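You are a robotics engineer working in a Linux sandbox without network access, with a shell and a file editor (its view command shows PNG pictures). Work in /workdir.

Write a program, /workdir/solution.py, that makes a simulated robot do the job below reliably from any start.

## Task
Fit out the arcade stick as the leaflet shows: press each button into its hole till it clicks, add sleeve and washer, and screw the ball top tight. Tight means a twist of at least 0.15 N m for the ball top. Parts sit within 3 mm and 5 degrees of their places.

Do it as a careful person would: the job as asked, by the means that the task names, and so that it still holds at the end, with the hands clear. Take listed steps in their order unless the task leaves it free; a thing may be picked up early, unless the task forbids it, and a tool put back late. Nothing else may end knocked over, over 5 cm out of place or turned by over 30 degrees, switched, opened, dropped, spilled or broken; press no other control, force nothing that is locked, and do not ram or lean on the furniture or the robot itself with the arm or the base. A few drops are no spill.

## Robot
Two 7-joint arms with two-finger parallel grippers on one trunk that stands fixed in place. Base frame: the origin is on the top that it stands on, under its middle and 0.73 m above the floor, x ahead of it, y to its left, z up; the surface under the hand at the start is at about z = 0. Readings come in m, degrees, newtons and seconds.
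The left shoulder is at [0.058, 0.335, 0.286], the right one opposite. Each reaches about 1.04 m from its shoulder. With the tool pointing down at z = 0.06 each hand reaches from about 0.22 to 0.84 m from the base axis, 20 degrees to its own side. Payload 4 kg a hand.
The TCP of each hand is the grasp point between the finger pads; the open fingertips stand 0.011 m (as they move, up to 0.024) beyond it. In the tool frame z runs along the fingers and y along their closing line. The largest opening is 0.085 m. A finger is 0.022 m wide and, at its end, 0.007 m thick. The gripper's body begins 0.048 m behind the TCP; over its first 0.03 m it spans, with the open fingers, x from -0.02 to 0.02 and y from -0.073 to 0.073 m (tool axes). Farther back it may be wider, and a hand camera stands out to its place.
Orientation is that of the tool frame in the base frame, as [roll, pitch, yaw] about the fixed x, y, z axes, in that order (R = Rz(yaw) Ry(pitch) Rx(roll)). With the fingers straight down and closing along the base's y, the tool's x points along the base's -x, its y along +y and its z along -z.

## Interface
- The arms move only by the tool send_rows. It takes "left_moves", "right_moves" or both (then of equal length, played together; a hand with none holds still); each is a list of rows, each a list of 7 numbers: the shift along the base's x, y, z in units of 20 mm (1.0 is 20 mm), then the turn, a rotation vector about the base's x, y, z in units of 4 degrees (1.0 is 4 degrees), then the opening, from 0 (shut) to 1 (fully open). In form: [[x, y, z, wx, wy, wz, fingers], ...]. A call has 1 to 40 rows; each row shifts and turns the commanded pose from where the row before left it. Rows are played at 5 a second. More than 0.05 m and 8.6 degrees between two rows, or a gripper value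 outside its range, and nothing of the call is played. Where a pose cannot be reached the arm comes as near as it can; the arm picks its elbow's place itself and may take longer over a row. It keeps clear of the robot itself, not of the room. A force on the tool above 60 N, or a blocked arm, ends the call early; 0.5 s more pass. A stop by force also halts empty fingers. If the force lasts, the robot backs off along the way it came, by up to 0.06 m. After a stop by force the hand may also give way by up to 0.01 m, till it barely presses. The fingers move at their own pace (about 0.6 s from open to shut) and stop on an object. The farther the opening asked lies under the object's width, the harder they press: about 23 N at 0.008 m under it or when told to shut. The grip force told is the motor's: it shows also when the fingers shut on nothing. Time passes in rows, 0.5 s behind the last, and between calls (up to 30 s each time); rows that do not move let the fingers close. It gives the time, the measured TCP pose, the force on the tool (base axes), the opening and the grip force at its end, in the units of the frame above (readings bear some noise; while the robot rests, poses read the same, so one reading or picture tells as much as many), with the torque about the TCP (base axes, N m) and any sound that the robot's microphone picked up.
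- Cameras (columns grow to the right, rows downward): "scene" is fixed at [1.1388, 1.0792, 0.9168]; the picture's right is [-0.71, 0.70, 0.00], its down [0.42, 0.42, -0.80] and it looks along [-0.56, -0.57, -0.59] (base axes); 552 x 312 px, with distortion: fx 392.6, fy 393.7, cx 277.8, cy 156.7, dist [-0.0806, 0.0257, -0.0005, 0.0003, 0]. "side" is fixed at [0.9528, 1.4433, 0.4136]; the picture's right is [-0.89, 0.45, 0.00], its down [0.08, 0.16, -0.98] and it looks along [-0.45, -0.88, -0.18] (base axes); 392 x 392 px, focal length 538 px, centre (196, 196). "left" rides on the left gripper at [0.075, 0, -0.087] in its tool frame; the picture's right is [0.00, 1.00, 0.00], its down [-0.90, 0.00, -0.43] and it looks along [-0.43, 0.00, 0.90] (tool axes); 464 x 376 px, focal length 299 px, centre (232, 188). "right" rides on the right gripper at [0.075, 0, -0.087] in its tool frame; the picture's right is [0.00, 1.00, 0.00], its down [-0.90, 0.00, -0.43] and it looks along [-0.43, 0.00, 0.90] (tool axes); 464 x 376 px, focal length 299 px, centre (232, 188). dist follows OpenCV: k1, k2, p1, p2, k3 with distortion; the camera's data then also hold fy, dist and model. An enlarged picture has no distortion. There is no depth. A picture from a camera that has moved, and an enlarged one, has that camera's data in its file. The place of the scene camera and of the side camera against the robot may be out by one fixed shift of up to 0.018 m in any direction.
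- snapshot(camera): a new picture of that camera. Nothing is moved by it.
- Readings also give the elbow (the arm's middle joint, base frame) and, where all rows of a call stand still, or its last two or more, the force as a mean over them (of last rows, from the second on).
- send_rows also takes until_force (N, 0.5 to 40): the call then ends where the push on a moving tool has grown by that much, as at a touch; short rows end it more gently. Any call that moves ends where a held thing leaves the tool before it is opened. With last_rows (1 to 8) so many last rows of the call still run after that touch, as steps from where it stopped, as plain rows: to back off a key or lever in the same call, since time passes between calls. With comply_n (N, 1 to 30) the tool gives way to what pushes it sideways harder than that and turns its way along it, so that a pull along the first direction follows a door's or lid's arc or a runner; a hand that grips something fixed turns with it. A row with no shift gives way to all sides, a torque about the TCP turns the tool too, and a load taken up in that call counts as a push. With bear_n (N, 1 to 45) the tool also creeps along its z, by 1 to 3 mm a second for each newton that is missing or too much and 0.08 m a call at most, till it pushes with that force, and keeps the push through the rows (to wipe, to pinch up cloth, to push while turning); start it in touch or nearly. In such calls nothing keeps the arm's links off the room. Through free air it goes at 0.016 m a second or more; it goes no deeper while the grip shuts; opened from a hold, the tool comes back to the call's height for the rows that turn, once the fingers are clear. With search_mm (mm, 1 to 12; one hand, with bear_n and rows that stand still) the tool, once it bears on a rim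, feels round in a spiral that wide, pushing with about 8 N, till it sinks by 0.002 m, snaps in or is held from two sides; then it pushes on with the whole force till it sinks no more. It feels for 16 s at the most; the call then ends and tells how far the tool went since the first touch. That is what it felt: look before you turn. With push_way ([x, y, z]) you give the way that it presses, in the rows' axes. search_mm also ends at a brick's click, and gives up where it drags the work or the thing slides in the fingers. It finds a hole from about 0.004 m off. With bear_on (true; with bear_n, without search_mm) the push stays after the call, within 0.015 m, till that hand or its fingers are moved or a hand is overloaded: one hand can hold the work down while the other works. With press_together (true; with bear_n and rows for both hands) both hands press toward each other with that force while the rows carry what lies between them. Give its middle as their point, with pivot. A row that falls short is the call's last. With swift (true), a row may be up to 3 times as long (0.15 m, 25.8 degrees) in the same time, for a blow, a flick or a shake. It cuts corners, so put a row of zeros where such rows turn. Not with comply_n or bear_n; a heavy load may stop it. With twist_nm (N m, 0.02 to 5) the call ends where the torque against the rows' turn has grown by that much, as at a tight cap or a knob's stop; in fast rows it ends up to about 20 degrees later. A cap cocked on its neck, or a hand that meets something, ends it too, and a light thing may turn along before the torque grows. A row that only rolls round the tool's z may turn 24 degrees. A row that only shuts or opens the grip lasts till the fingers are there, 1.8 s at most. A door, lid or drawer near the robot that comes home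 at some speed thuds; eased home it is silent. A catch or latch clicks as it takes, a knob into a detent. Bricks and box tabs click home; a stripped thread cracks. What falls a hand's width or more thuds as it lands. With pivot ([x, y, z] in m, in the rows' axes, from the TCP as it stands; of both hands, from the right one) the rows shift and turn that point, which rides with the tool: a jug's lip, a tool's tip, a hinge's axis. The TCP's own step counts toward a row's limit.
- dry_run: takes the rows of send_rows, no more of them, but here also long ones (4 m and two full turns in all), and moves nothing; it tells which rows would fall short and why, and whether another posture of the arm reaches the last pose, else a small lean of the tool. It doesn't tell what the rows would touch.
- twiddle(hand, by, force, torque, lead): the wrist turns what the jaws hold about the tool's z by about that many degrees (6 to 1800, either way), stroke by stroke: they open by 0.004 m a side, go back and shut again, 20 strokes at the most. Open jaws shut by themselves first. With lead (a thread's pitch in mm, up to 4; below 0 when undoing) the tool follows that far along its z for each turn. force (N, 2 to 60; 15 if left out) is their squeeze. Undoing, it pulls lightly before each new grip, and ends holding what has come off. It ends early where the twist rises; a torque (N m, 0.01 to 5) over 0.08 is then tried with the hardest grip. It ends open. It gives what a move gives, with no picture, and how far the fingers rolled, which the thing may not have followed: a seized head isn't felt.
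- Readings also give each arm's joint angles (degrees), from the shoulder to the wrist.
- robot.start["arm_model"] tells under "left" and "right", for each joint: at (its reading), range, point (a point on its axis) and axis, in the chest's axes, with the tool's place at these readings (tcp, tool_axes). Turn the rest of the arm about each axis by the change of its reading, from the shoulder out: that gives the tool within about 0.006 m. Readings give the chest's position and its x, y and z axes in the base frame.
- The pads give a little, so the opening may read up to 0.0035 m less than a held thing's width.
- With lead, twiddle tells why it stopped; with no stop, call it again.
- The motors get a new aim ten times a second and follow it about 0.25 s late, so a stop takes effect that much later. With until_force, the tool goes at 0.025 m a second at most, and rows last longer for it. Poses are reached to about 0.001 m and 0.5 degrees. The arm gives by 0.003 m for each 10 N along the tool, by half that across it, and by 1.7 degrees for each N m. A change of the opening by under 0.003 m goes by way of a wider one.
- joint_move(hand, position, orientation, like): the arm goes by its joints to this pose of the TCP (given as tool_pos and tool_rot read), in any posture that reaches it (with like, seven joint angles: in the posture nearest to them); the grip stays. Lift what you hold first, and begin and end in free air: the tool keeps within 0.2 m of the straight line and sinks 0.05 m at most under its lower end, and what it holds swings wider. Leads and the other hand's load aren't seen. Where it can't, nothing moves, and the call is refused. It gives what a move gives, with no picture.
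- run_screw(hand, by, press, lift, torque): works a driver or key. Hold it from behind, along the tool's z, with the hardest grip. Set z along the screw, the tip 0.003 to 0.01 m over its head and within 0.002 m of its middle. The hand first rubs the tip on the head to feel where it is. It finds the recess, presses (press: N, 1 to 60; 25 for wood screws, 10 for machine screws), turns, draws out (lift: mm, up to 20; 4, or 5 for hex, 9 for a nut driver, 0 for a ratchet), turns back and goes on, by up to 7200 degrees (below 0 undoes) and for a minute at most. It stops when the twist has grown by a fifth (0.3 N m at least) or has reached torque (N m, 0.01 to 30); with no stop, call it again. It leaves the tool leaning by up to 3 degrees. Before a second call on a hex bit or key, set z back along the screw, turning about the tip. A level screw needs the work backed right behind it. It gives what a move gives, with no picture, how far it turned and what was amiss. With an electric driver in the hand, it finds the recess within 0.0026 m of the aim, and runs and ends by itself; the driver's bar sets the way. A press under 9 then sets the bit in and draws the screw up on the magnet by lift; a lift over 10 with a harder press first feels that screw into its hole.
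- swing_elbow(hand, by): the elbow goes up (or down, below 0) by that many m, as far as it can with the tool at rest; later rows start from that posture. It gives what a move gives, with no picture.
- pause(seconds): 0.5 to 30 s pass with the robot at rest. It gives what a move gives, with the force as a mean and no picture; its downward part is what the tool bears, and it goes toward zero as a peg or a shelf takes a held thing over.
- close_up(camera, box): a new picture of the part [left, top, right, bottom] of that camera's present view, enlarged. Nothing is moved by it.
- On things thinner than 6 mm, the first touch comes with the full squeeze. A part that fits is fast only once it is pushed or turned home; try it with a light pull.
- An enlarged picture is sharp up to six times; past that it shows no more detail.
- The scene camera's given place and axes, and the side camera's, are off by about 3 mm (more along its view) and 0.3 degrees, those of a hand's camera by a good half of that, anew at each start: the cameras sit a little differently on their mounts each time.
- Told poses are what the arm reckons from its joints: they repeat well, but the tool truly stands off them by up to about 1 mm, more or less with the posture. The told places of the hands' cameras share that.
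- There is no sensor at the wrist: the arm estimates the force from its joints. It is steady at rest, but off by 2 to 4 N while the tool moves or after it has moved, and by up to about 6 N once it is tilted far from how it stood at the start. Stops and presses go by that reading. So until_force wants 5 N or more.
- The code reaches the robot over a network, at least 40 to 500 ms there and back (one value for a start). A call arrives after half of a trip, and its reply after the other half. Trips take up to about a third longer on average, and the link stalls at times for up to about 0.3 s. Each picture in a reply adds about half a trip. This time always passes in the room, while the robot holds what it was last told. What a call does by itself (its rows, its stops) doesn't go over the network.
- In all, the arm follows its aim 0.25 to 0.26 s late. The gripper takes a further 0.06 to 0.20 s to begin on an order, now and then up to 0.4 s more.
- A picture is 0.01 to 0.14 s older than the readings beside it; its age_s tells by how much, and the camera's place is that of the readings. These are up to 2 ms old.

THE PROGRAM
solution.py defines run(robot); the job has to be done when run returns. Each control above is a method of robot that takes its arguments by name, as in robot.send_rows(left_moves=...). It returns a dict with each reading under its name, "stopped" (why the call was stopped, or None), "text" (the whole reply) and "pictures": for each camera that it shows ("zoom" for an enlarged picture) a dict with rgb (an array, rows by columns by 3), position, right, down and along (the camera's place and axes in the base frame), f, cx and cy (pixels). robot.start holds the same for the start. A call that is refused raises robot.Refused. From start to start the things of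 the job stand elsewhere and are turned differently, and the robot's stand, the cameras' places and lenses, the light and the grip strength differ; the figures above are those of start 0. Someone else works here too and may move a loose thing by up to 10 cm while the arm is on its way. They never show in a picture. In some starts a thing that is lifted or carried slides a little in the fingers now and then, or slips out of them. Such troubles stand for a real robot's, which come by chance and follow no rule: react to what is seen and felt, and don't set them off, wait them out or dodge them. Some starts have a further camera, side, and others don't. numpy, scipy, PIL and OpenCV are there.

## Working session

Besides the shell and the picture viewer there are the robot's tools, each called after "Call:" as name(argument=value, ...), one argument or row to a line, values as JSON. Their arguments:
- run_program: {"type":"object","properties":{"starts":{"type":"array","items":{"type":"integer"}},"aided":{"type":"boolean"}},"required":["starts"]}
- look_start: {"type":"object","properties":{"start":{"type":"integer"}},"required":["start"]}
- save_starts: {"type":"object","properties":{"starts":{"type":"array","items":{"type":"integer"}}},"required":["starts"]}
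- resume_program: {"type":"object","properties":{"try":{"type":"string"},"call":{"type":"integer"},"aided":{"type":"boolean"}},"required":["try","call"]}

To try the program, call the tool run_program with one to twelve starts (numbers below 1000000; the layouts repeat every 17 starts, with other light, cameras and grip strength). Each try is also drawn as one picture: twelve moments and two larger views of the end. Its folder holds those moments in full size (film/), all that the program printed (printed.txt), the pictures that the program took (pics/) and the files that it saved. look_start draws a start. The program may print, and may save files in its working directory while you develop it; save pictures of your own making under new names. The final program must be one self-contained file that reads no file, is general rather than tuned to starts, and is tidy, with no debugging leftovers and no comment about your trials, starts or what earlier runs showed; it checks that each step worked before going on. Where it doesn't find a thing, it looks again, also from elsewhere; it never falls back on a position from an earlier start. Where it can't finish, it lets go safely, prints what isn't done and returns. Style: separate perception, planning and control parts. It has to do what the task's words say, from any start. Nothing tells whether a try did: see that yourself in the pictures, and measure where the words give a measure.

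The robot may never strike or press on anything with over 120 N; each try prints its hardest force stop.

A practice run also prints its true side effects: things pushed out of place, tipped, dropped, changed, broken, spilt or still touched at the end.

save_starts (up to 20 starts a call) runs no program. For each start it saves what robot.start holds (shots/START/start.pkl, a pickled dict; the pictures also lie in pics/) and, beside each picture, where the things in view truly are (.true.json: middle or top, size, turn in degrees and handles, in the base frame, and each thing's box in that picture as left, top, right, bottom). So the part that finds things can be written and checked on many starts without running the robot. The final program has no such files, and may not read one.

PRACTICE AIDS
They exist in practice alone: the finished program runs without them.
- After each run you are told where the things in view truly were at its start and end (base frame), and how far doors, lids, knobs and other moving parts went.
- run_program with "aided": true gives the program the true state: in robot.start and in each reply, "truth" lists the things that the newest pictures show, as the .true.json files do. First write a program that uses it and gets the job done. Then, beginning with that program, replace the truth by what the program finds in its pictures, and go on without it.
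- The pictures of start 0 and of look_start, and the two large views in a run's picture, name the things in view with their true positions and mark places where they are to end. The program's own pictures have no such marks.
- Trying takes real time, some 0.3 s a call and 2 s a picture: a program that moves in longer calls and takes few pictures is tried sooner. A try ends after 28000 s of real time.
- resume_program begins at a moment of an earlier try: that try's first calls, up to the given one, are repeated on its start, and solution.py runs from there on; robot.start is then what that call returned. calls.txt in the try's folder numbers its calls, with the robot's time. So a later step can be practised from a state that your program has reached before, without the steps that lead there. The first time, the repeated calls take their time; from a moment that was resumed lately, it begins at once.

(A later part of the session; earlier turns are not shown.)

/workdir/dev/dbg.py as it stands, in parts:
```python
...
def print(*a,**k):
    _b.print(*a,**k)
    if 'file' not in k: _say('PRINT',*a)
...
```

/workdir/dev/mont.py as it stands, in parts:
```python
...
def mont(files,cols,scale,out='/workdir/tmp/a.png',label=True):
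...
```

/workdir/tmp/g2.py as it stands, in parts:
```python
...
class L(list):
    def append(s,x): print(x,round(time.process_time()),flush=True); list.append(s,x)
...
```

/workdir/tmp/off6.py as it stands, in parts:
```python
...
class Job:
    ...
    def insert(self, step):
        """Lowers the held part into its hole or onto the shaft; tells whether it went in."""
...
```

View /workdir/runs/024_start127/film.png

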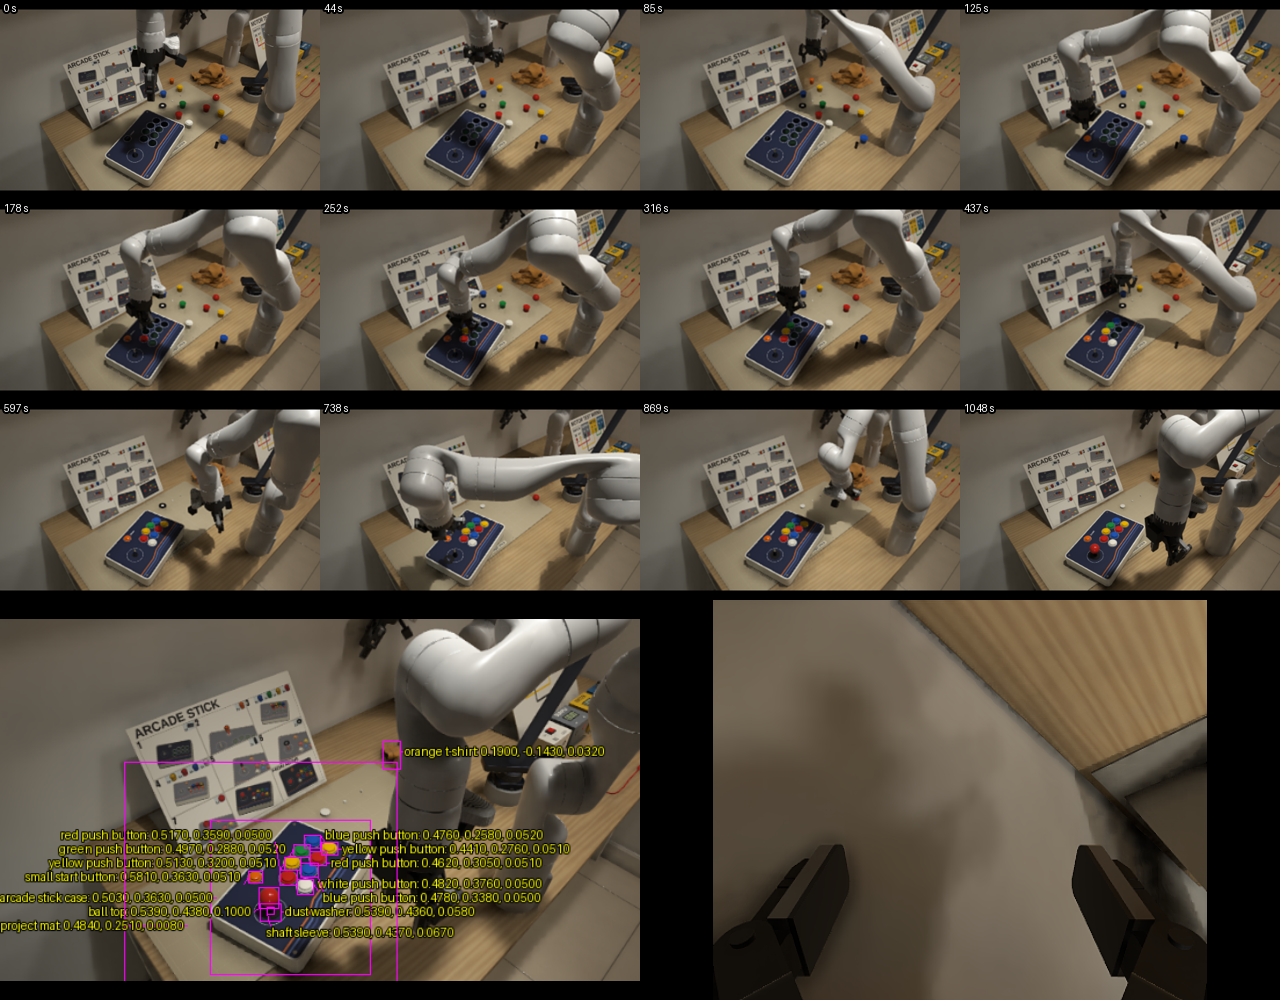

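```bash
cd /workdir && cat src/60_job.py
```

```text
TRIES_PER_STEP = 24
SEARCHES_PER_STEP = 4
PATIENCE = 2600     # s; after this long, a setback ends the job
TIGHT = 0.28        # N m; well over the 0.15 that counts as tight
THREAD_PITCH = 1.0  # mm
LOOKING_GAP = 0.055  # the camera looks between the fingers


class Job:
    """Takes the leaflet's steps in their order, and checks each before it goes on."""

    def __init__(self, robot):
        self.world = World()
        self.rig = Rig(robot, self.world)
        self.lookout = Lookout(robot, self.rig)
        self.done = 0           # steps that are finished; a further fitted part is in place but not yet fast
        self.lost_at = None     # where a part was last seen that has gone missing since
        self.setbacks = 0       # in this step
        self.regrips = 0        # in this step
        self.misses = 0         # of the ball top on its stud
        self.tight = False      # whether the ball top has stood the twist

    @property
    def arm(self):
        return self.rig.working

    def noise(self, count):
        """Random costs, so that a try after a setback differs from the one before."""
        return self.rig.rng.random(count) * min(0.8 * (self.setbacks + max(self.regrips - 2, 0)), 3)

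    # ---- Getting hold of a part

    def doubt(self, part, why):
        """Forgets a loose part that is not as it was thought to be, so that it is looked for anew."""
        if part in self.world.loose:
            self.world.loose.remove(part)
        self.world.doubts.append(part.middle)
        self.lost_at = part.middle
        return Setback(why)

    def fitters(self, step):
        """Shoulders of the arms that can put in this step's part from a plain grip."""
        shape, found = SHAPES[step[0]], []
        for arm in (self.rig.working, self.rig.idle):
            obstacles = self.rig.obstacles(arm, other_posture=np.zeros(7))
            if any(plan_insertion(obstacles, arm.q, plain_grip(step[0], lean), step)
                   for lean in {0, min(shape.max_lean, 19), -min(shape.max_lean, 19)}):
                found.append(arm.chain.shoulder)
        return found or [self.arm.chain.shoulder]

    def plan_fetch(self, part, step):
        """Grasps of a part, and whether it can go straight in from them or has to be set down in a better way."""
        rig, work, shoulders = self.rig, [part.centre, self.world.home(step).centre], self.fitters(step)

        def direct(arm, obstacles):
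            if part.shape is BALL and part.tilt > 5:
                return []
            return plan_pick(obstacles, arm.q, part, part.shape.max_lean,
                             lambda held, q: plan_insertion(obstacles.without(part), q, held, step), self.noise)

        def to_table(obstacles, *tilts):
            return lambda held, q: plan_put_down(obstacles.without(part), q, held, shoulders, tilts, self.noise)

        def by_way_of_table(tilt):
            return lambda arm, obstacles: plan_pick(obstacles, arm.q, part, 135 if tilt else 90,
                                                    to_table(obstacles, tilt), self.noise)

        def into_the_open(arm, obstacles):
            return plan_pinch(obstacles, arm.q, part, to_table(obstacles, *part.shape.rests, part.tilt), self.noise)

        may_stay = any(shoulder is self.arm.chain.shoulder for shoulder in shoulders)
        for switch in (False, True) if may_stay else (True,):
            for plan in (direct, *map(by_way_of_table, part.shape.rests), into_the_open):
                grasps = rig.choose(plan, work, switch)
                if grasps:
                    return grasps, plan is direct
        raise self.doubt(part, "no arm can get hold of the part")

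    def approach(self, part, step):
        """Brings the open fingers over a part, with a fresh look at it and at what lies around it."""
        looked_from, is_sure = None, False
        for _ in range(5):
            grasps, direct = self.plan_fetch(part, step)
            arm = self.arm
            if looked_from is None and not arm.mount.any() and self.lookout.calibrate():
                continue
            grasp = grasps[self.rig.reach(arm, [g.reach for g in grasps])]
            if is_sure or (looked_from and length(looked_from.p - arm.pose.p) < 0.025
                           and length(rotvec_of(looked_from.R.T @ arm.pose.R)) < 0.6):
                return part, grasp, direct
            if arm.gap < LOOKING_GAP - 0.002:
                arm.set_gap(LOOKING_GAP)
            seen = self.lookout.confirm(part)
            if seen is None and part.shape is WASHER and part.score and self.world.over_case(part.centre):
                # In the hand's shadow it may not show on the dark panel, so the last look is good for one try.
                self.world.loose.append(replace(part, score=0.0))
                return self.world.loose[-1], grasp, direct
            if seen is None:
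                raise self.doubt(part, "the part is not where it was")
            shift = length(seen.middle - part.middle)
            if shift > 0.008 and (part.shape is BALL or part.shape is SLEEVE and seen.tilt > 45):
                raise Setback("the part has moved")
            if looked_from is None:
                self.lookout.scan(near=seen.middle)
            is_sure = looked_from is not None and shift < 0.004
            part, looked_from = seen, arm.pose
        raise self.doubt(part, "the hand found no steady way to the part")

    def pick(self, part, grasp):
        """Takes a part up.

        The fingers shut slowly on the washer, lest it tip; with no room under it a hard grip would ride over its edge.
        """
        arm, world, (least, most) = self.arm, self.world, grasp.widths
        lightly = part.shape is WASHER and grasp.low
        arm.set_gap(most + APPROACH_PLAY)
        hover, goal = arm.aim, arm.corrected(grasp.reach.pose)
        touched = arm.feel(goal.shifted(0.003 * UP), 7.0) or arm.feel(goal.shifted(-0.009 * grasp.low * UP), step=0.001)
        if touched and (arm.aim.p - goal.p)[2] > (0.005 if grasp.low else 0.002):
            arm.move(hover)
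            raise self.doubt(part, "the fingers met something on their way down")
        if lightly:
            arm.move(arm.aim.shifted(-0.001 * UP))
        elif touched:
            arm.move(arm.aim.shifted((tip_reach(least) - tip_reach(arm.gap) + 0.0003) * UP))
        if part.shape is WASHER:
            arm.ease_shut(WASHER.width - (0.006 if lightly else 0.0095))
        else:
            arm.set_gap(0)
        if not least - (0.0028 if lightly else 0.0045) < arm.gap < most + 0.003:
            arm.set_gap(most + APPROACH_PLAY)
            arm.move(hover)
            why = "the fingers did not close on the part"
            raise Setback(why) if lightly else self.doubt(part, why)
        world.loose.remove(part)
        if part.tilt < 1 and part.shape is not WASHER and not world.over_case(part.centre):
            world.level.append(part.centre[:2])
        arm.held = grasp.held
        arm.move(hover, step=0.004 if lightly else 0.008)
        self.lookout.check_grip()

    def put_down(self, step):
        """Sets the held part on a free and level spot, as upright as the grip allows."""
        arm, rig = self.arm, self.rig
        reaches = plan_put_down(rig.obstacles(arm), arm.q, arm.held, self.fitters(step),
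                                (*arm.held.shape.rests, arm.load.tilt), self.noise)
        if not reaches:
            raise Setback("there is no place to set the part down")
        reach = reaches[rig.reach(arm, reaches)]
        target = arm.held.out_of_frame(reach.pose)
        self.lookout.check_grip()
        hover, goal = arm.aim, arm.corrected(pose_for(arm.held, target, reach.pose.R))
        if not arm.feel(goal.shifted(0.005 * UP), 7.0):
            arm.feel(goal.shifted(-0.011 * UP), 5.0, step=0.0012)
        elif (arm.aim.p - goal.p)[2] > 0.009:
            arm.move(hover)
            self.world.level = [spot for spot in self.world.level if length(spot - target.centre[:2]) > 0.04]
            raise Setback("something lies where the part was to be set down")
        self.let_go()
        arm.move(hover, step=0.008)

    def let_go(self):
        part = self.arm.load
        self.arm.release(max(self.arm.gap, part.shape.width) + RELEASE_PLAY)
        self.lookout.add_part(part)

    # ---- Putting it in

    def height(self):
        """Of the held part's grip point over the panel."""
        return self.world.case.to_local(self.arm.load.centre)[2]

    def carry(self, step):
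        """Takes the held part over its place; tells whether the grip allows it to be put in."""
        arm = self.arm
        for _ in range(4):
            reaches = self.rig.choose(lambda _, obstacles: plan_insertion(obstacles, arm.q, arm.held, step),
                                      [self.world.home(step).centre], switch=False)
            if not reaches:
                return False
            self.rig.reach(arm, reaches)
            self.lookout.check_grip()
            if self.lookout.track_case() and angle_between(arm.load.axis, self.world.case.R[:, 2]) < 9:
                return True
        raise Setback("the part could not be brought over its place")

    def line_up(self, step):
        """Brings the held part, by sight, to just over its hole or the stud."""
        arm, height = self.arm, FITTINGS[self.arm.held.shape].entry + 0.005
        for _ in range(3):
            arm.move(arm.corrected(pose_for(arm.held, self.world.home(step, height), arm.pose.R)))
            self.lookout.check_grip()
            if not self.lookout.track_case():
                raise Setback("the case has moved")
            if length(arm.load.centre - self.world.home(step, height).centre) < 0.0015:
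                break
        arm.move(arm.corrected(pose_for(arm.held, self.world.home(step, height - 0.002), arm.pose.R)))

    def insert(self, step):
        """Lowers the held part into its hole or onto the shaft; tells whether it went in."""
        arm, fitting, normal = self.arm, FITTINGS[self.arm.held.shape], self.world.case.R[:, 2]
        for _ in range(3):
            self.line_up(step)
            goal = release_pose(self.rig.obstacles(arm), arm.q, arm.held, step, arm.pose.R)
            if goal is None:
                return False
            over, goal = arm.aim, arm.corrected(goal)
            arm.feel(goal, step=0.002)
            if self.height() > fitting.caught:
                arm.search(-normal, 3)
                if self.height() < fitting.caught and arm.held.shape is not BALL:
                    arm.feel(arm.aim.shifted(normal * min((goal.p - arm.aim.p) @ normal, -0.0002)), step=0.002)
            if self.height() < fitting.caught:
                return True
            arm.move(over, step=0.004)
        self.misses += arm.held.shape is BALL
        return False

    def leave_in_place(self, step):
        """Lets go of the part that has gone in; from now on it counts as part of the case."""
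        arm, shape = self.arm, self.arm.held.shape
        if shape is BALL:
            off_axis = arm.pose.R[:, 0] * arm.held.centre[0]
            self.world.fitted.append(arm.load.in_frame(self.world.case))
            if length(off_axis) > 0.0008:
                arm.release(shape.width + RELEASE_PLAY)
                arm.move(arm.aim.shifted(off_axis))
            self.twist()
        else:
            self.world.fitted.append(self.world.home(step).in_frame(self.world.case))
            arm.release(shape.width + RELEASE_PLAY)
        arm.move(arm.aim.shifted(0.045 * self.world.case.R[:, 2]), step=0.008)

    # ---- Making it fast

    def not_in_place(self, step, seen):
        """Takes the last fitted part back among the loose ones, as it was seen or as lost."""
        self.world.fitted.pop()
        if seen is None or self.lookout.add_part(seen) is None:
            self.lost_at = self.world.home(step).centre
        return Setback("the part is not in its place")

    def press(self, step):
        """Presses a button that rests in its hole till it clicks."""
        rig, world = self.rig, self.world
        reaches = rig.choose(lambda arm, obstacles: plan_press(obstacles, arm.q, world.home(step)), [world.case.p])
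        if not reaches:
            raise Setback("no arm can press the button")
        arm, planned = self.arm, world.home(step)
        rig.rise(arm)
        arm.set_gap(0)
        for _ in range(3):
            reach = reaches[rig.reach(arm, reaches)]
            if self.lookout.track_case():
                break
        if length(world.home(step).centre - planned.centre) > 0.005:
            raise Setback("the case has moved")
        seen, home = self.lookout.check_place(step), world.home(step)
        offset = seen and home.frame.to_local(seen.centre)
        if seen is None or length(offset[:2]) > 0.004 or offset[2] > 0.016 or angle_between(seen.axis, home.axis) > 16:
            raise self.not_in_place(step, seen)
        hover, top = arm.aim, arm.corrected(reach.pose.shifted(home.centre - planned.centre))
        arm.sounds.clear()
        for force in (9, 22, 36):
            arm.move(top.shifted((max(offset[2], 0) + 0.005) * home.axis))
            arm.feel(top.shifted(-0.016 * home.axis), force, step=0.0015)
            if any("snap" in sound for sound in arm.sounds):
                arm.move(hover, step=0.008)
                return
        arm.move(hover, step=0.008)
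        seen = self.lookout.check_place(step)
        if seen is None or length(seen.centre - home.centre) > 0.0015 or angle_between(seen.axis, home.axis) > 4:
            raise Setback("the button did not click")

    def look_at_place(self, step):
        """The part of this step as it sits, from up to three sides; raises a setback unless it is near its place."""
        views, seen = [], None
        for _ in range(3):
            home = self.world.home(step)
            if self.lookout.look_at(home.centre, (0.22, 0.28, 0.34), 35, views):
                views.append(self.arm.snapshot())
                self.lookout.track_case()
                seen, home = self.lookout.check_place(step) or seen, self.world.home(step)
                slack = 0.007 if home.shape is BALL else 0.0025
                if seen and length(seen.centre - home.centre) < slack and angle_between(seen.axis, home.axis) < 10:
                    return seen
        raise self.not_in_place(step, seen)

    def twist(self):
        """Screws the ball top down till a further try no longer turns it."""
        self.tight = False
        for _ in range(8):
            rolled = self.arm.twiddle(1800, TIGHT, THREAD_PITCH)
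            if rolled is not None and rolled < 45:
                self.tight = True
                break
        self.arm.set_gap(BALL.width + APPROACH_PLAY + 0.004)

    def screw(self, step):
        """Checks the ball top; if it is on its stud but not tight, takes hold of it again and turns it on."""
        seen = self.look_at_place(step)
        if self.tight and length(seen.centre - self.world.home(step).centre) < 0.0025:
            return
        held, world = plain_grip("ball", 0), self.world
        reaches = self.rig.choose(
            lambda arm, obstacles: plan_insertion(obstacles.without(seen), arm.q, held, step), [world.case.p])
        if reaches:
            arm = self.arm
            arm.set_gap(BALL.width + APPROACH_PLAY)
            self.rig.reach(arm, reaches)
            hover = arm.aim
            if self.lookout.track_case():
                target = world.home(step, world.case.to_local(seen.centre)[2])
                if not arm.feel(arm.corrected(pose_for(held, target, arm.pose.R)), 7.0):
                    self.twist()
                arm.move(Pose(hover.p, arm.aim.R), step=0.008)
        raise Setback("the ball top had to be turned again")

    # ---- The steps

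    def find(self, step):
        """Looks for the step's part, unless it is known. One that turns up in the step's place is left there."""
        world, home = self.world, self.world.home(step)
        if self.lost_at is None and world.loose_ones(home.kind):
            return
        first, self.lost_at = [] if self.lost_at is None else [self.lost_at * [1, 1, 0] + 0.02 * UP], None
        self.lookout.search([home.kind], first, fallen=True)
        if not world.loose_ones(home.kind):
            world.loose.clear()
            world.doubts.clear()
            raise Setback("the part was not found")
        for part in world.loose_ones(home.kind):
            if length(part.middle - home.middle) < 0.009:
                world.loose.remove(part)
                world.fitted.append(home.in_frame(world.case))
                return

    def next_part(self, step):
        """The loose part that is best taken for a step, with its attitude made sure of; the panel is cleared first."""
        world, parts = self.world, self.world.loose_ones(step[0])
        costs = [p.tilt / 90 + length(p.centre - world.case.p) + 12 * max(0.66 - p.score, 0)
                 - 6 * world.over_case(p.centre) for p in parts]
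        part = parts[np.argmin(costs + self.noise(len(parts)))]
        if part.shape is SLEEVE and 45 < part.tilt < 135:
            return self.lookout.inspect_sleeve(part)
        if part.shape is BALL:
            part = self.lookout.inspect_ball(part)
            if self.misses and part.tilt < 5:
                self.misses = 0
                return world.replace(part, Part(part.kind, part.centre, direction(0, 70), part.score))
        return part

    def attempt(self, step):
        """Takes a step on from however far it has got; tells whether it is finished."""
        self.lookout.case_is_fresh = False
        if len(self.world.fitted) == self.done and self.arm.held is None:
            self.find(step)
        if len(self.world.fitted) == self.done:
            direct = True
            if self.arm.held is None:
                part, grasp, direct = self.approach(self.next_part(step), step)
                self.pick(part, grasp)
            if not (direct and self.carry(step) and self.insert(step)):
                self.put_down(step)
                self.regrips += 1
                return False
            self.leave_in_place(step)
        shape = SHAPES[step[0]]
        if shape is BALL:
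            self.screw(step)
        elif shape in (SLEEVE, WASHER):
            self.look_at_place(step)
        else:
            self.press(step)
        return True

    def note_slip(self, step):
        """A part that slipped right over its place may have dropped into it; any other has to be looked for."""
        lost, home = self.arm.load, self.world.home(step)
        self.arm.release(self.arm.gap + APPROACH_PLAY)     # the emptied fingers may have shut on the shaft
        if length((lost.centre - home.centre)[:2]) < 0.012:
            self.world.fitted.append(home.in_frame(self.world.case))
        else:
            self.lost_at = lost.centre

    def take_step(self, step):
        self.setbacks = self.regrips = self.lookout.vain_searches = 0
        self.world.doubts.clear()
        for _ in range(TRIES_PER_STEP):
            try:
                if self.attempt(step):
                    return True
            except Setback as setback:
                print(f"Step {self.done + 1} ({step[0]}): {setback}.")
                self.setbacks += 1
                if isinstance(setback, Slipped):
                    self.note_slip(step)
            if self.lookout.vain_searches == SEARCHES_PER_STEP or self.arm.reading["t"] > PATIENCE:
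                break
        return False

    def prepare(self):
        """Finds the leaflet, the case and the parts."""
        world = self.world
        self.lookout.locate_leaflet()
        self.rig.park(self.rig.idle, [world.leaflet.to_world([u, v, 0]) for u, v in NEAR_AIMS])
        self.lookout.measure_leaflet()
        self.lookout.locate_case()
        self.lookout.calibrate()
        self.lookout.search(SHAPES)

    def withdraw(self):
        """Sets down what may still be held and takes the hands clear."""
        arm = self.arm
        try:
            if arm.held is not None:
                try:
                    self.put_down(STEPS[self.done])
                except Setback:
                    arm.feel(arm.aim.shifted((-0.005 - arm.load.lowest) * UP), 5.0)
                    self.let_go()
            self.rig.park(arm, [self.world.case.p if self.world.case else arm.pose.p])
        except Setback as setback:
            print(f"The hand stays where it is: {setback}.")

    def run(self):
        try:
            self.prepare()
            while self.done < len(STEPS) and self.take_step(STEPS[self.done]):
                self.done += 1
        except Setback as setback:
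            print(f"Cannot begin: {setback}.")
        self.withdraw()
        undone = [step[0] for step in STEPS[self.done:]]
        print("Not done: " + ", ".join(undone) if undone else "The arcade stick is fitted out.")


def run(robot):
    Job(robot).run()
```

```bash
cd /workdir && ls runs/024_start127/pics | head -40; head -30 runs/024_start127/calls.txt; grep -n "STEPS" -A14 src/10_common.py | head -60; grep -n "def twiddle" -A25 src/40_control.py; grep -h -i "twiddle" -A3 runs/022_start100/calls.log | cut -c1-700 | tail -20
```

```text
000_left.json
000_left.png
000_right.json
000_right.png
000_scene.json
000_scene.png
000_side.json
000_side.png
003_left.json
003_left.png
007_left.json
007_left.png
010_left.json
010_left.png
014_left.json
014_left.png
019_left.json
019_left.png
023_left.json
023_left.png
024_zoom.json
024_zoom.png
025_zoom.json
025_zoom.png
026_zoom.json
026_zoom.png
027_zoom.json
027_zoom.png
029_zoom.json
029_zoom.png
030_zoom.json
030_zoom.png
031_zoom.json
031_zoom.png
035_left.json
035_left.png
036_zoom.json
036_zoom.png
037_zoom.json
037_zoom.png
1 3.5 s joint_move
2 4.6 s send_rows
3 4.8 s snapshot
4 9.6 s joint_move
5 10.7 s send_rows
6 10.8 s snapshot
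7 13.3 s joint_move
8 14.3 s send_rows
9 14.5 s snapshot
10 17.9 s joint_move
11 19.0 s send_rows
12 19.2 s snapshot
13 27.1 s joint_move
14 29.0 s joint_move
15 30.1 s send_rows
16 30.3 s snapshot
17 33.2 s joint_move
18 34.3 s send_rows
19 34.5 s snapshot
20 35.4 s close_up
21 36.6 s close_up
22 37.6 s close_up
23 38.6 s close_up
24 39.5 s close_up
25 40.3 s close_up
26 41.0 s close_up
27 44.2 s joint_move
28 45.3 s send_rows
29 45.5 s snapshot
30 46.2 s close_up
140:STEPS = (("start", 1, 0.002),
141-         ("red", 2, 0.002), ("yellow", 3, 0.002), ("green", 4, 0.002), ("blue", 5, 0.002),
142-         ("white", 6, 0.002), ("blue", 7, 0.002), ("red", 8, 0.002), ("yellow", 9, 0.002),
143-         ("sleeve", STICK, 0.019), ("washer", STICK, 0.001), ("ball", STICK, 0.0425))
144-
145-# The leaflet's frame lies in the middle of its lower edge, x along that edge and y toward the wall.
146-LEAFLET_HALF_WIDTH = 0.21
147-LEAFLET_TOP = np.array([0.0, 0.159, 0.265])
148-# Its drawings: left, right, bottom and top in mm from the lower left corner, and how dark each is.
149-LEAFLET_DRAWINGS = ((34, 116, 192, 241, 1), (153, 272, 179, 215, 0.6), (300, 387, 192, 241, 0.5),
150-                    (32, 118, 103, 152, 0.5), (176, 274, 90, 147, 0.6), (310, 410, 90, 147, 0.6),
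151-                    (39, 135, 6, 49, 0.6), (149, 253, 15, 78, 1), (290, 389, 5, 72, 1))
152-
153-
154-@dataclass(eq=False)
--
259:        return sum(step[0] == kind for step in STEPS) - sum(part.kind == kind for part in self.loose + self.fitted)
260-
261-    def replace(self, old, new):
262-        self.loose[self.loose.index(old)] = new
263-        return new
264-
265-    def home(self, step, height=None):
266-        """Where the part of this step belongs, or its pose with the grip point at another height over the panel."""
267-        kind, ring, seated = step
268-        return Part(kind, np.r_[RINGS[ring, :2], seated if height is None else height], UP).out_of_frame(self.case)
269-
270-    def floor_under(self, part):
271-        if self.over_case(part.centre):
272-            return self.case.to_world(self.case.to_local(part.centre) * [1, 1, 0])[2]
273-        return MAT_THICKNESS if part.lowest > MAT_THICKNESS / 2 else 0.0
137:    def twiddle(self, degrees, torque, lead_mm):
138-        """Turns what lies between the fingers; gives the degrees after which the torque was met, or None."""
139-        self.held = None
140-        self._take(self.robot.twiddle(hand=self.name, by=degrees, torque=torque, lead=lead_mm))
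141-        self.aim, self.opening = self.pose, float(np.clip(self.gap / FULL_GAP, 0, 1))
142-        rolled = re.search(r"fingers rolled: (-?[\d.]+)", self.reading["text"])
143-        return abs(float(rolled[1])) if rolled and "rose to the torque" in self.reading["text"] else None
144-
145-    def _view(self, picture):
146-        return View(picture, self.mount, self.pose, self.gap)
147-
148-    def snapshot(self):
149-        return self._view(self.robot.snapshot(camera=self.name)["pictures"][self.name])
150-
151-    def close_up(self, point, half_size):
152-        """An enlarged picture of what lies within half_size of a point."""
153-        lens = self.robot.start["pictures"][self.name]
154-        size = np.array(lens["rgb"].shape[1::-1], float)
155-        x = CAMERA_AXES @ (self.pose.to_local(point) - CAMERA_PLACE)
156-        depth = max(x[2], 0.03)
157-        half = size * np.clip(lens["f"] * half_size / depth / size[1], 1 / 12, 0.45)
158-        middle = np.clip([lens["cx"], lens["cy"]] + lens["f"] * x[:2] / depth, half, size - half)
159-        box = [float(v) for v in (*(middle - half), *(middle + half))]
160-        return self._view(self.robot.close_up(camera=self.name, box=box)["pictures"]["zoom"])
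161-
162-
485 twiddle l t 745.2 real 1346 [0.5048, 0.4043, 0.1192] [178.9, -0.7, 46.6] F [-0.3, 1.1, -1.8] gap 0.0496 q [-3, 31, 10, 103, 172, -45, 150] {'by': 1800} fingers rolled: 850.0 / strokes: 6
486 twiddle l t 810.8 real 1466 [0.5036, 0.4061, 0.1215] [-179.4, 0.1, -131.8] F [-0.4, 1.4, -1.4] gap 0.0504 q [25, 41, 56, 103, 140, -58, -1] {'by': 1800} fingers rolled: 578.0 / strokes: 6 / stopped: the twist at the wrist rose to the torque asked for
487 twiddle l t 822.5 real 1490 [0.5033, 0.4059, 0.122] [-179.4, 0.2, -132.7] F [-0.9, 0.1, -0.9] gap 0.05 q [25, 40, 55, 103, 140, -58, -1] {'by': 1800} fingers rolled: 0.0 / strokes: 2 / stopped: the twist at the wrist rose to the torque asked for
488 send_rows l t 823.6 real 1492 [0.5035, 0.4057, 0.1222] [-179.4, 0.2, -132.7] F [-0.6, -0.2, -0.9] gap 0.05 q [25, 40, 55, 103, 140, -58, -1]  
489 send_rows l t 825.6 real 1494 [0.5025, 0.4063, 0.1675] [-179.4, 0.2, -132.7] F [0.1, 0.3, -1.8] gap 0.05 q [27, 36, 58, 100, 145, -63, -4]  
   # >> screw ('ball', 0, 0.0425)
```

```bash
cd /workdir && ls shots | tr '\n' ' '; ls shots/0 shots/0/pics 2>/dev/null; cat dev/mont.py; grep -n "def measure_leaflet" -A40 src/50_lookout.py
```

```text
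0 1 10 11 12 13 14 15 16 2 3 4 5 6 7 8 9 shots/0:
pics
start.pkl

shots/0/pics:
000_left.json
000_left.png
000_left.true.json
000_right.json
000_right.png
000_right.true.json
000_scene.json
000_scene.png
000_scene.true.json
000_side.json
000_side.png
000_side.true.json
import sys,cv2,numpy as np
def mont(files,cols,scale,out='/workdir/tmp/a.png',label=True):
    ims=[cv2.imread(f) if isinstance(f,str) else f for f in files]
    H=max(i.shape[0] for i in ims); W=max(i.shape[1] for i in ims)
    t=[]
    for f,i in zip(files,ims):
        c=np.zeros((H,W,3),np.uint8); c[:i.shape[0],:i.shape[1]]=i
        c=cv2.resize(c,None,fx=scale,fy=scale,interpolation=cv2.INTER_CUBIC if scale>1 else cv2.INTER_AREA)
        if label and isinstance(f,str): cv2.putText(c,f.split('/')[-1][:-4],(3,14),0,0.45,(0,255,255),1)
        t.append(c)
    while len(t)%cols: t.append(np.zeros_like(t[0]))
    cv2.imwrite(out,np.vstack([np.hstack(t[r:r+cols]) for r in range(0,len(t),cols)]))
if __name__=='__main__':
    mont(sys.argv[4:],int(sys.argv[2]),float(sys.argv[3]),'/workdir/tmp/'+sys.argv[1]+'.png')
70:    def measure_leaflet(self):
71-        """Betters the leaflet's frame by a look from close by, since the scene camera's place is not well known."""
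72-        world = self.world
73-        if self.look_at(world.leaflet.to_world(0.25 * LEAFLET_TOP), (0.42, 0.48, 0.36), 25):
74-            world.leaflet = refine_leaflet(self.rig.working.snapshot(), world.leaflet)
75-
76-    def locate_case(self):
77-        world = self.world
78-        for arm in self.tour([world.case.p] if world.case else []):
79-            case = find_case(arm.snapshot(), arm.mount)
80-            if case is not None:
81-                world.case = case
82-                world.table += list(case.to_world(np.c_[CASE_HALF * [[1, 1], [1, -1], [-1, 1], [-1, -1]],
83-                                                        np.zeros(4)])[:, :2])
84-                return
85-        raise Setback("the case was not found")
86-
87-    def calibrate(self):
88-        """Measures how the working arm's camera sits on its mount, from three looks at the printed rings."""
89-        arm, world, views = self.rig.working, self.world, []
90-        for slant in (10, 30, 30):
91-            if self.look_at(world.case.p, (0.26, 0.32, 0.4), slant, views, switch=False):
92-                views.append(arm.snapshot())
93-        if len(views) < 2:
94-            return False
95-        case, mount, share = fit_case(views, world.case, np.zeros(6), CALIBRATING, world.parts,
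96-                                      (7, 5, 4, 3, 2, 1, 0.6, 0.6))
97-        if share > 0.45:
98-            world.case, arm.mount = case, mount
99-        return share > 0.45
100-
101-    def track_case(self):
102-        """Measures the case anew; tells whether that went without finding it moved and without moving the hand.
103-
104-        Where the rings don't show from here it looks from above, and relies on that look the next time.
105-        """
106-        arm, world, before = self.rig.working, self.world, self.world.case
107-        view = arm.snapshot()
108-        case, _, share = fit_case([view], before, arm.mount, TRACKING, world.parts + ([arm.load] if arm.held else []))
109-        if share < 0.5:
110-            case = find_case(view, arm.mount)
```

```bash
cd /workdir && python3 - <<'EOF'
import glob,cv2,numpy as np,sys,os
sys.path.insert(0,'dev')
from mont import mont
ims=[]
for s in range(127,139):
    fs=sorted(glob.glob(f'runs/024_start{s}/pics/0[0-2]*_left.png')+glob.glob(f'runs/024_start{s}/pics/0[0-2]*_right.png'))
    fs=[f for f in fs if not os.path.basename(f).startswith('000')]
    f=fs[0]; print(f)
    im=cv2.imread(f); cv2.putText(im,str(s),(5,20),0,0.7,(0,255,255),2); ims.append(im)
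mont(ims[:6],3,1.35,'tmp/a.png'); mont(ims[6:],3,1.35,'tmp/b.png')
EOF
for s in $(seq 127 138); do echo -n "$s: "; awk '{d=$2-p; p=$2; if($4=="twiddle") printf "%.1f ", d}' runs/024_start$s/calls.txt; echo; done
```

```text
runs/024_start127/pics/003_left.png
runs/024_start128/pics/005_left.png
runs/024_start129/pics/005_left.png
runs/024_start130/pics/005_left.png
runs/024_start131/pics/005_left.png
runs/024_start132/pics/006_left.png
runs/024_start133/pics/005_left.png
runs/024_start134/pics/005_left.png
runs/024_start135/pics/004_left.png
runs/024_start136/pics/004_left.png
runs/024_start137/pics/005_left.png
runs/024_start138/pics/003_left.png
127: 64.1 53.5 11.8 
128: 60.8 66.9 12.0 
129: 68.2 53.9 12.3 
130: 66.5 51.1 11.9 
131: 64.5 69.2 11.9 
132: 66.0 50.8 11.9 
133: 61.2 67.9 11.9 
134: 63.1 66.1 12.0 
135: 66.1 53.2 11.7 
136: 64.9 53.6 11.8 
137: 64.5 54.7 11.8 
138: 66.5 53.6 12.5 
```

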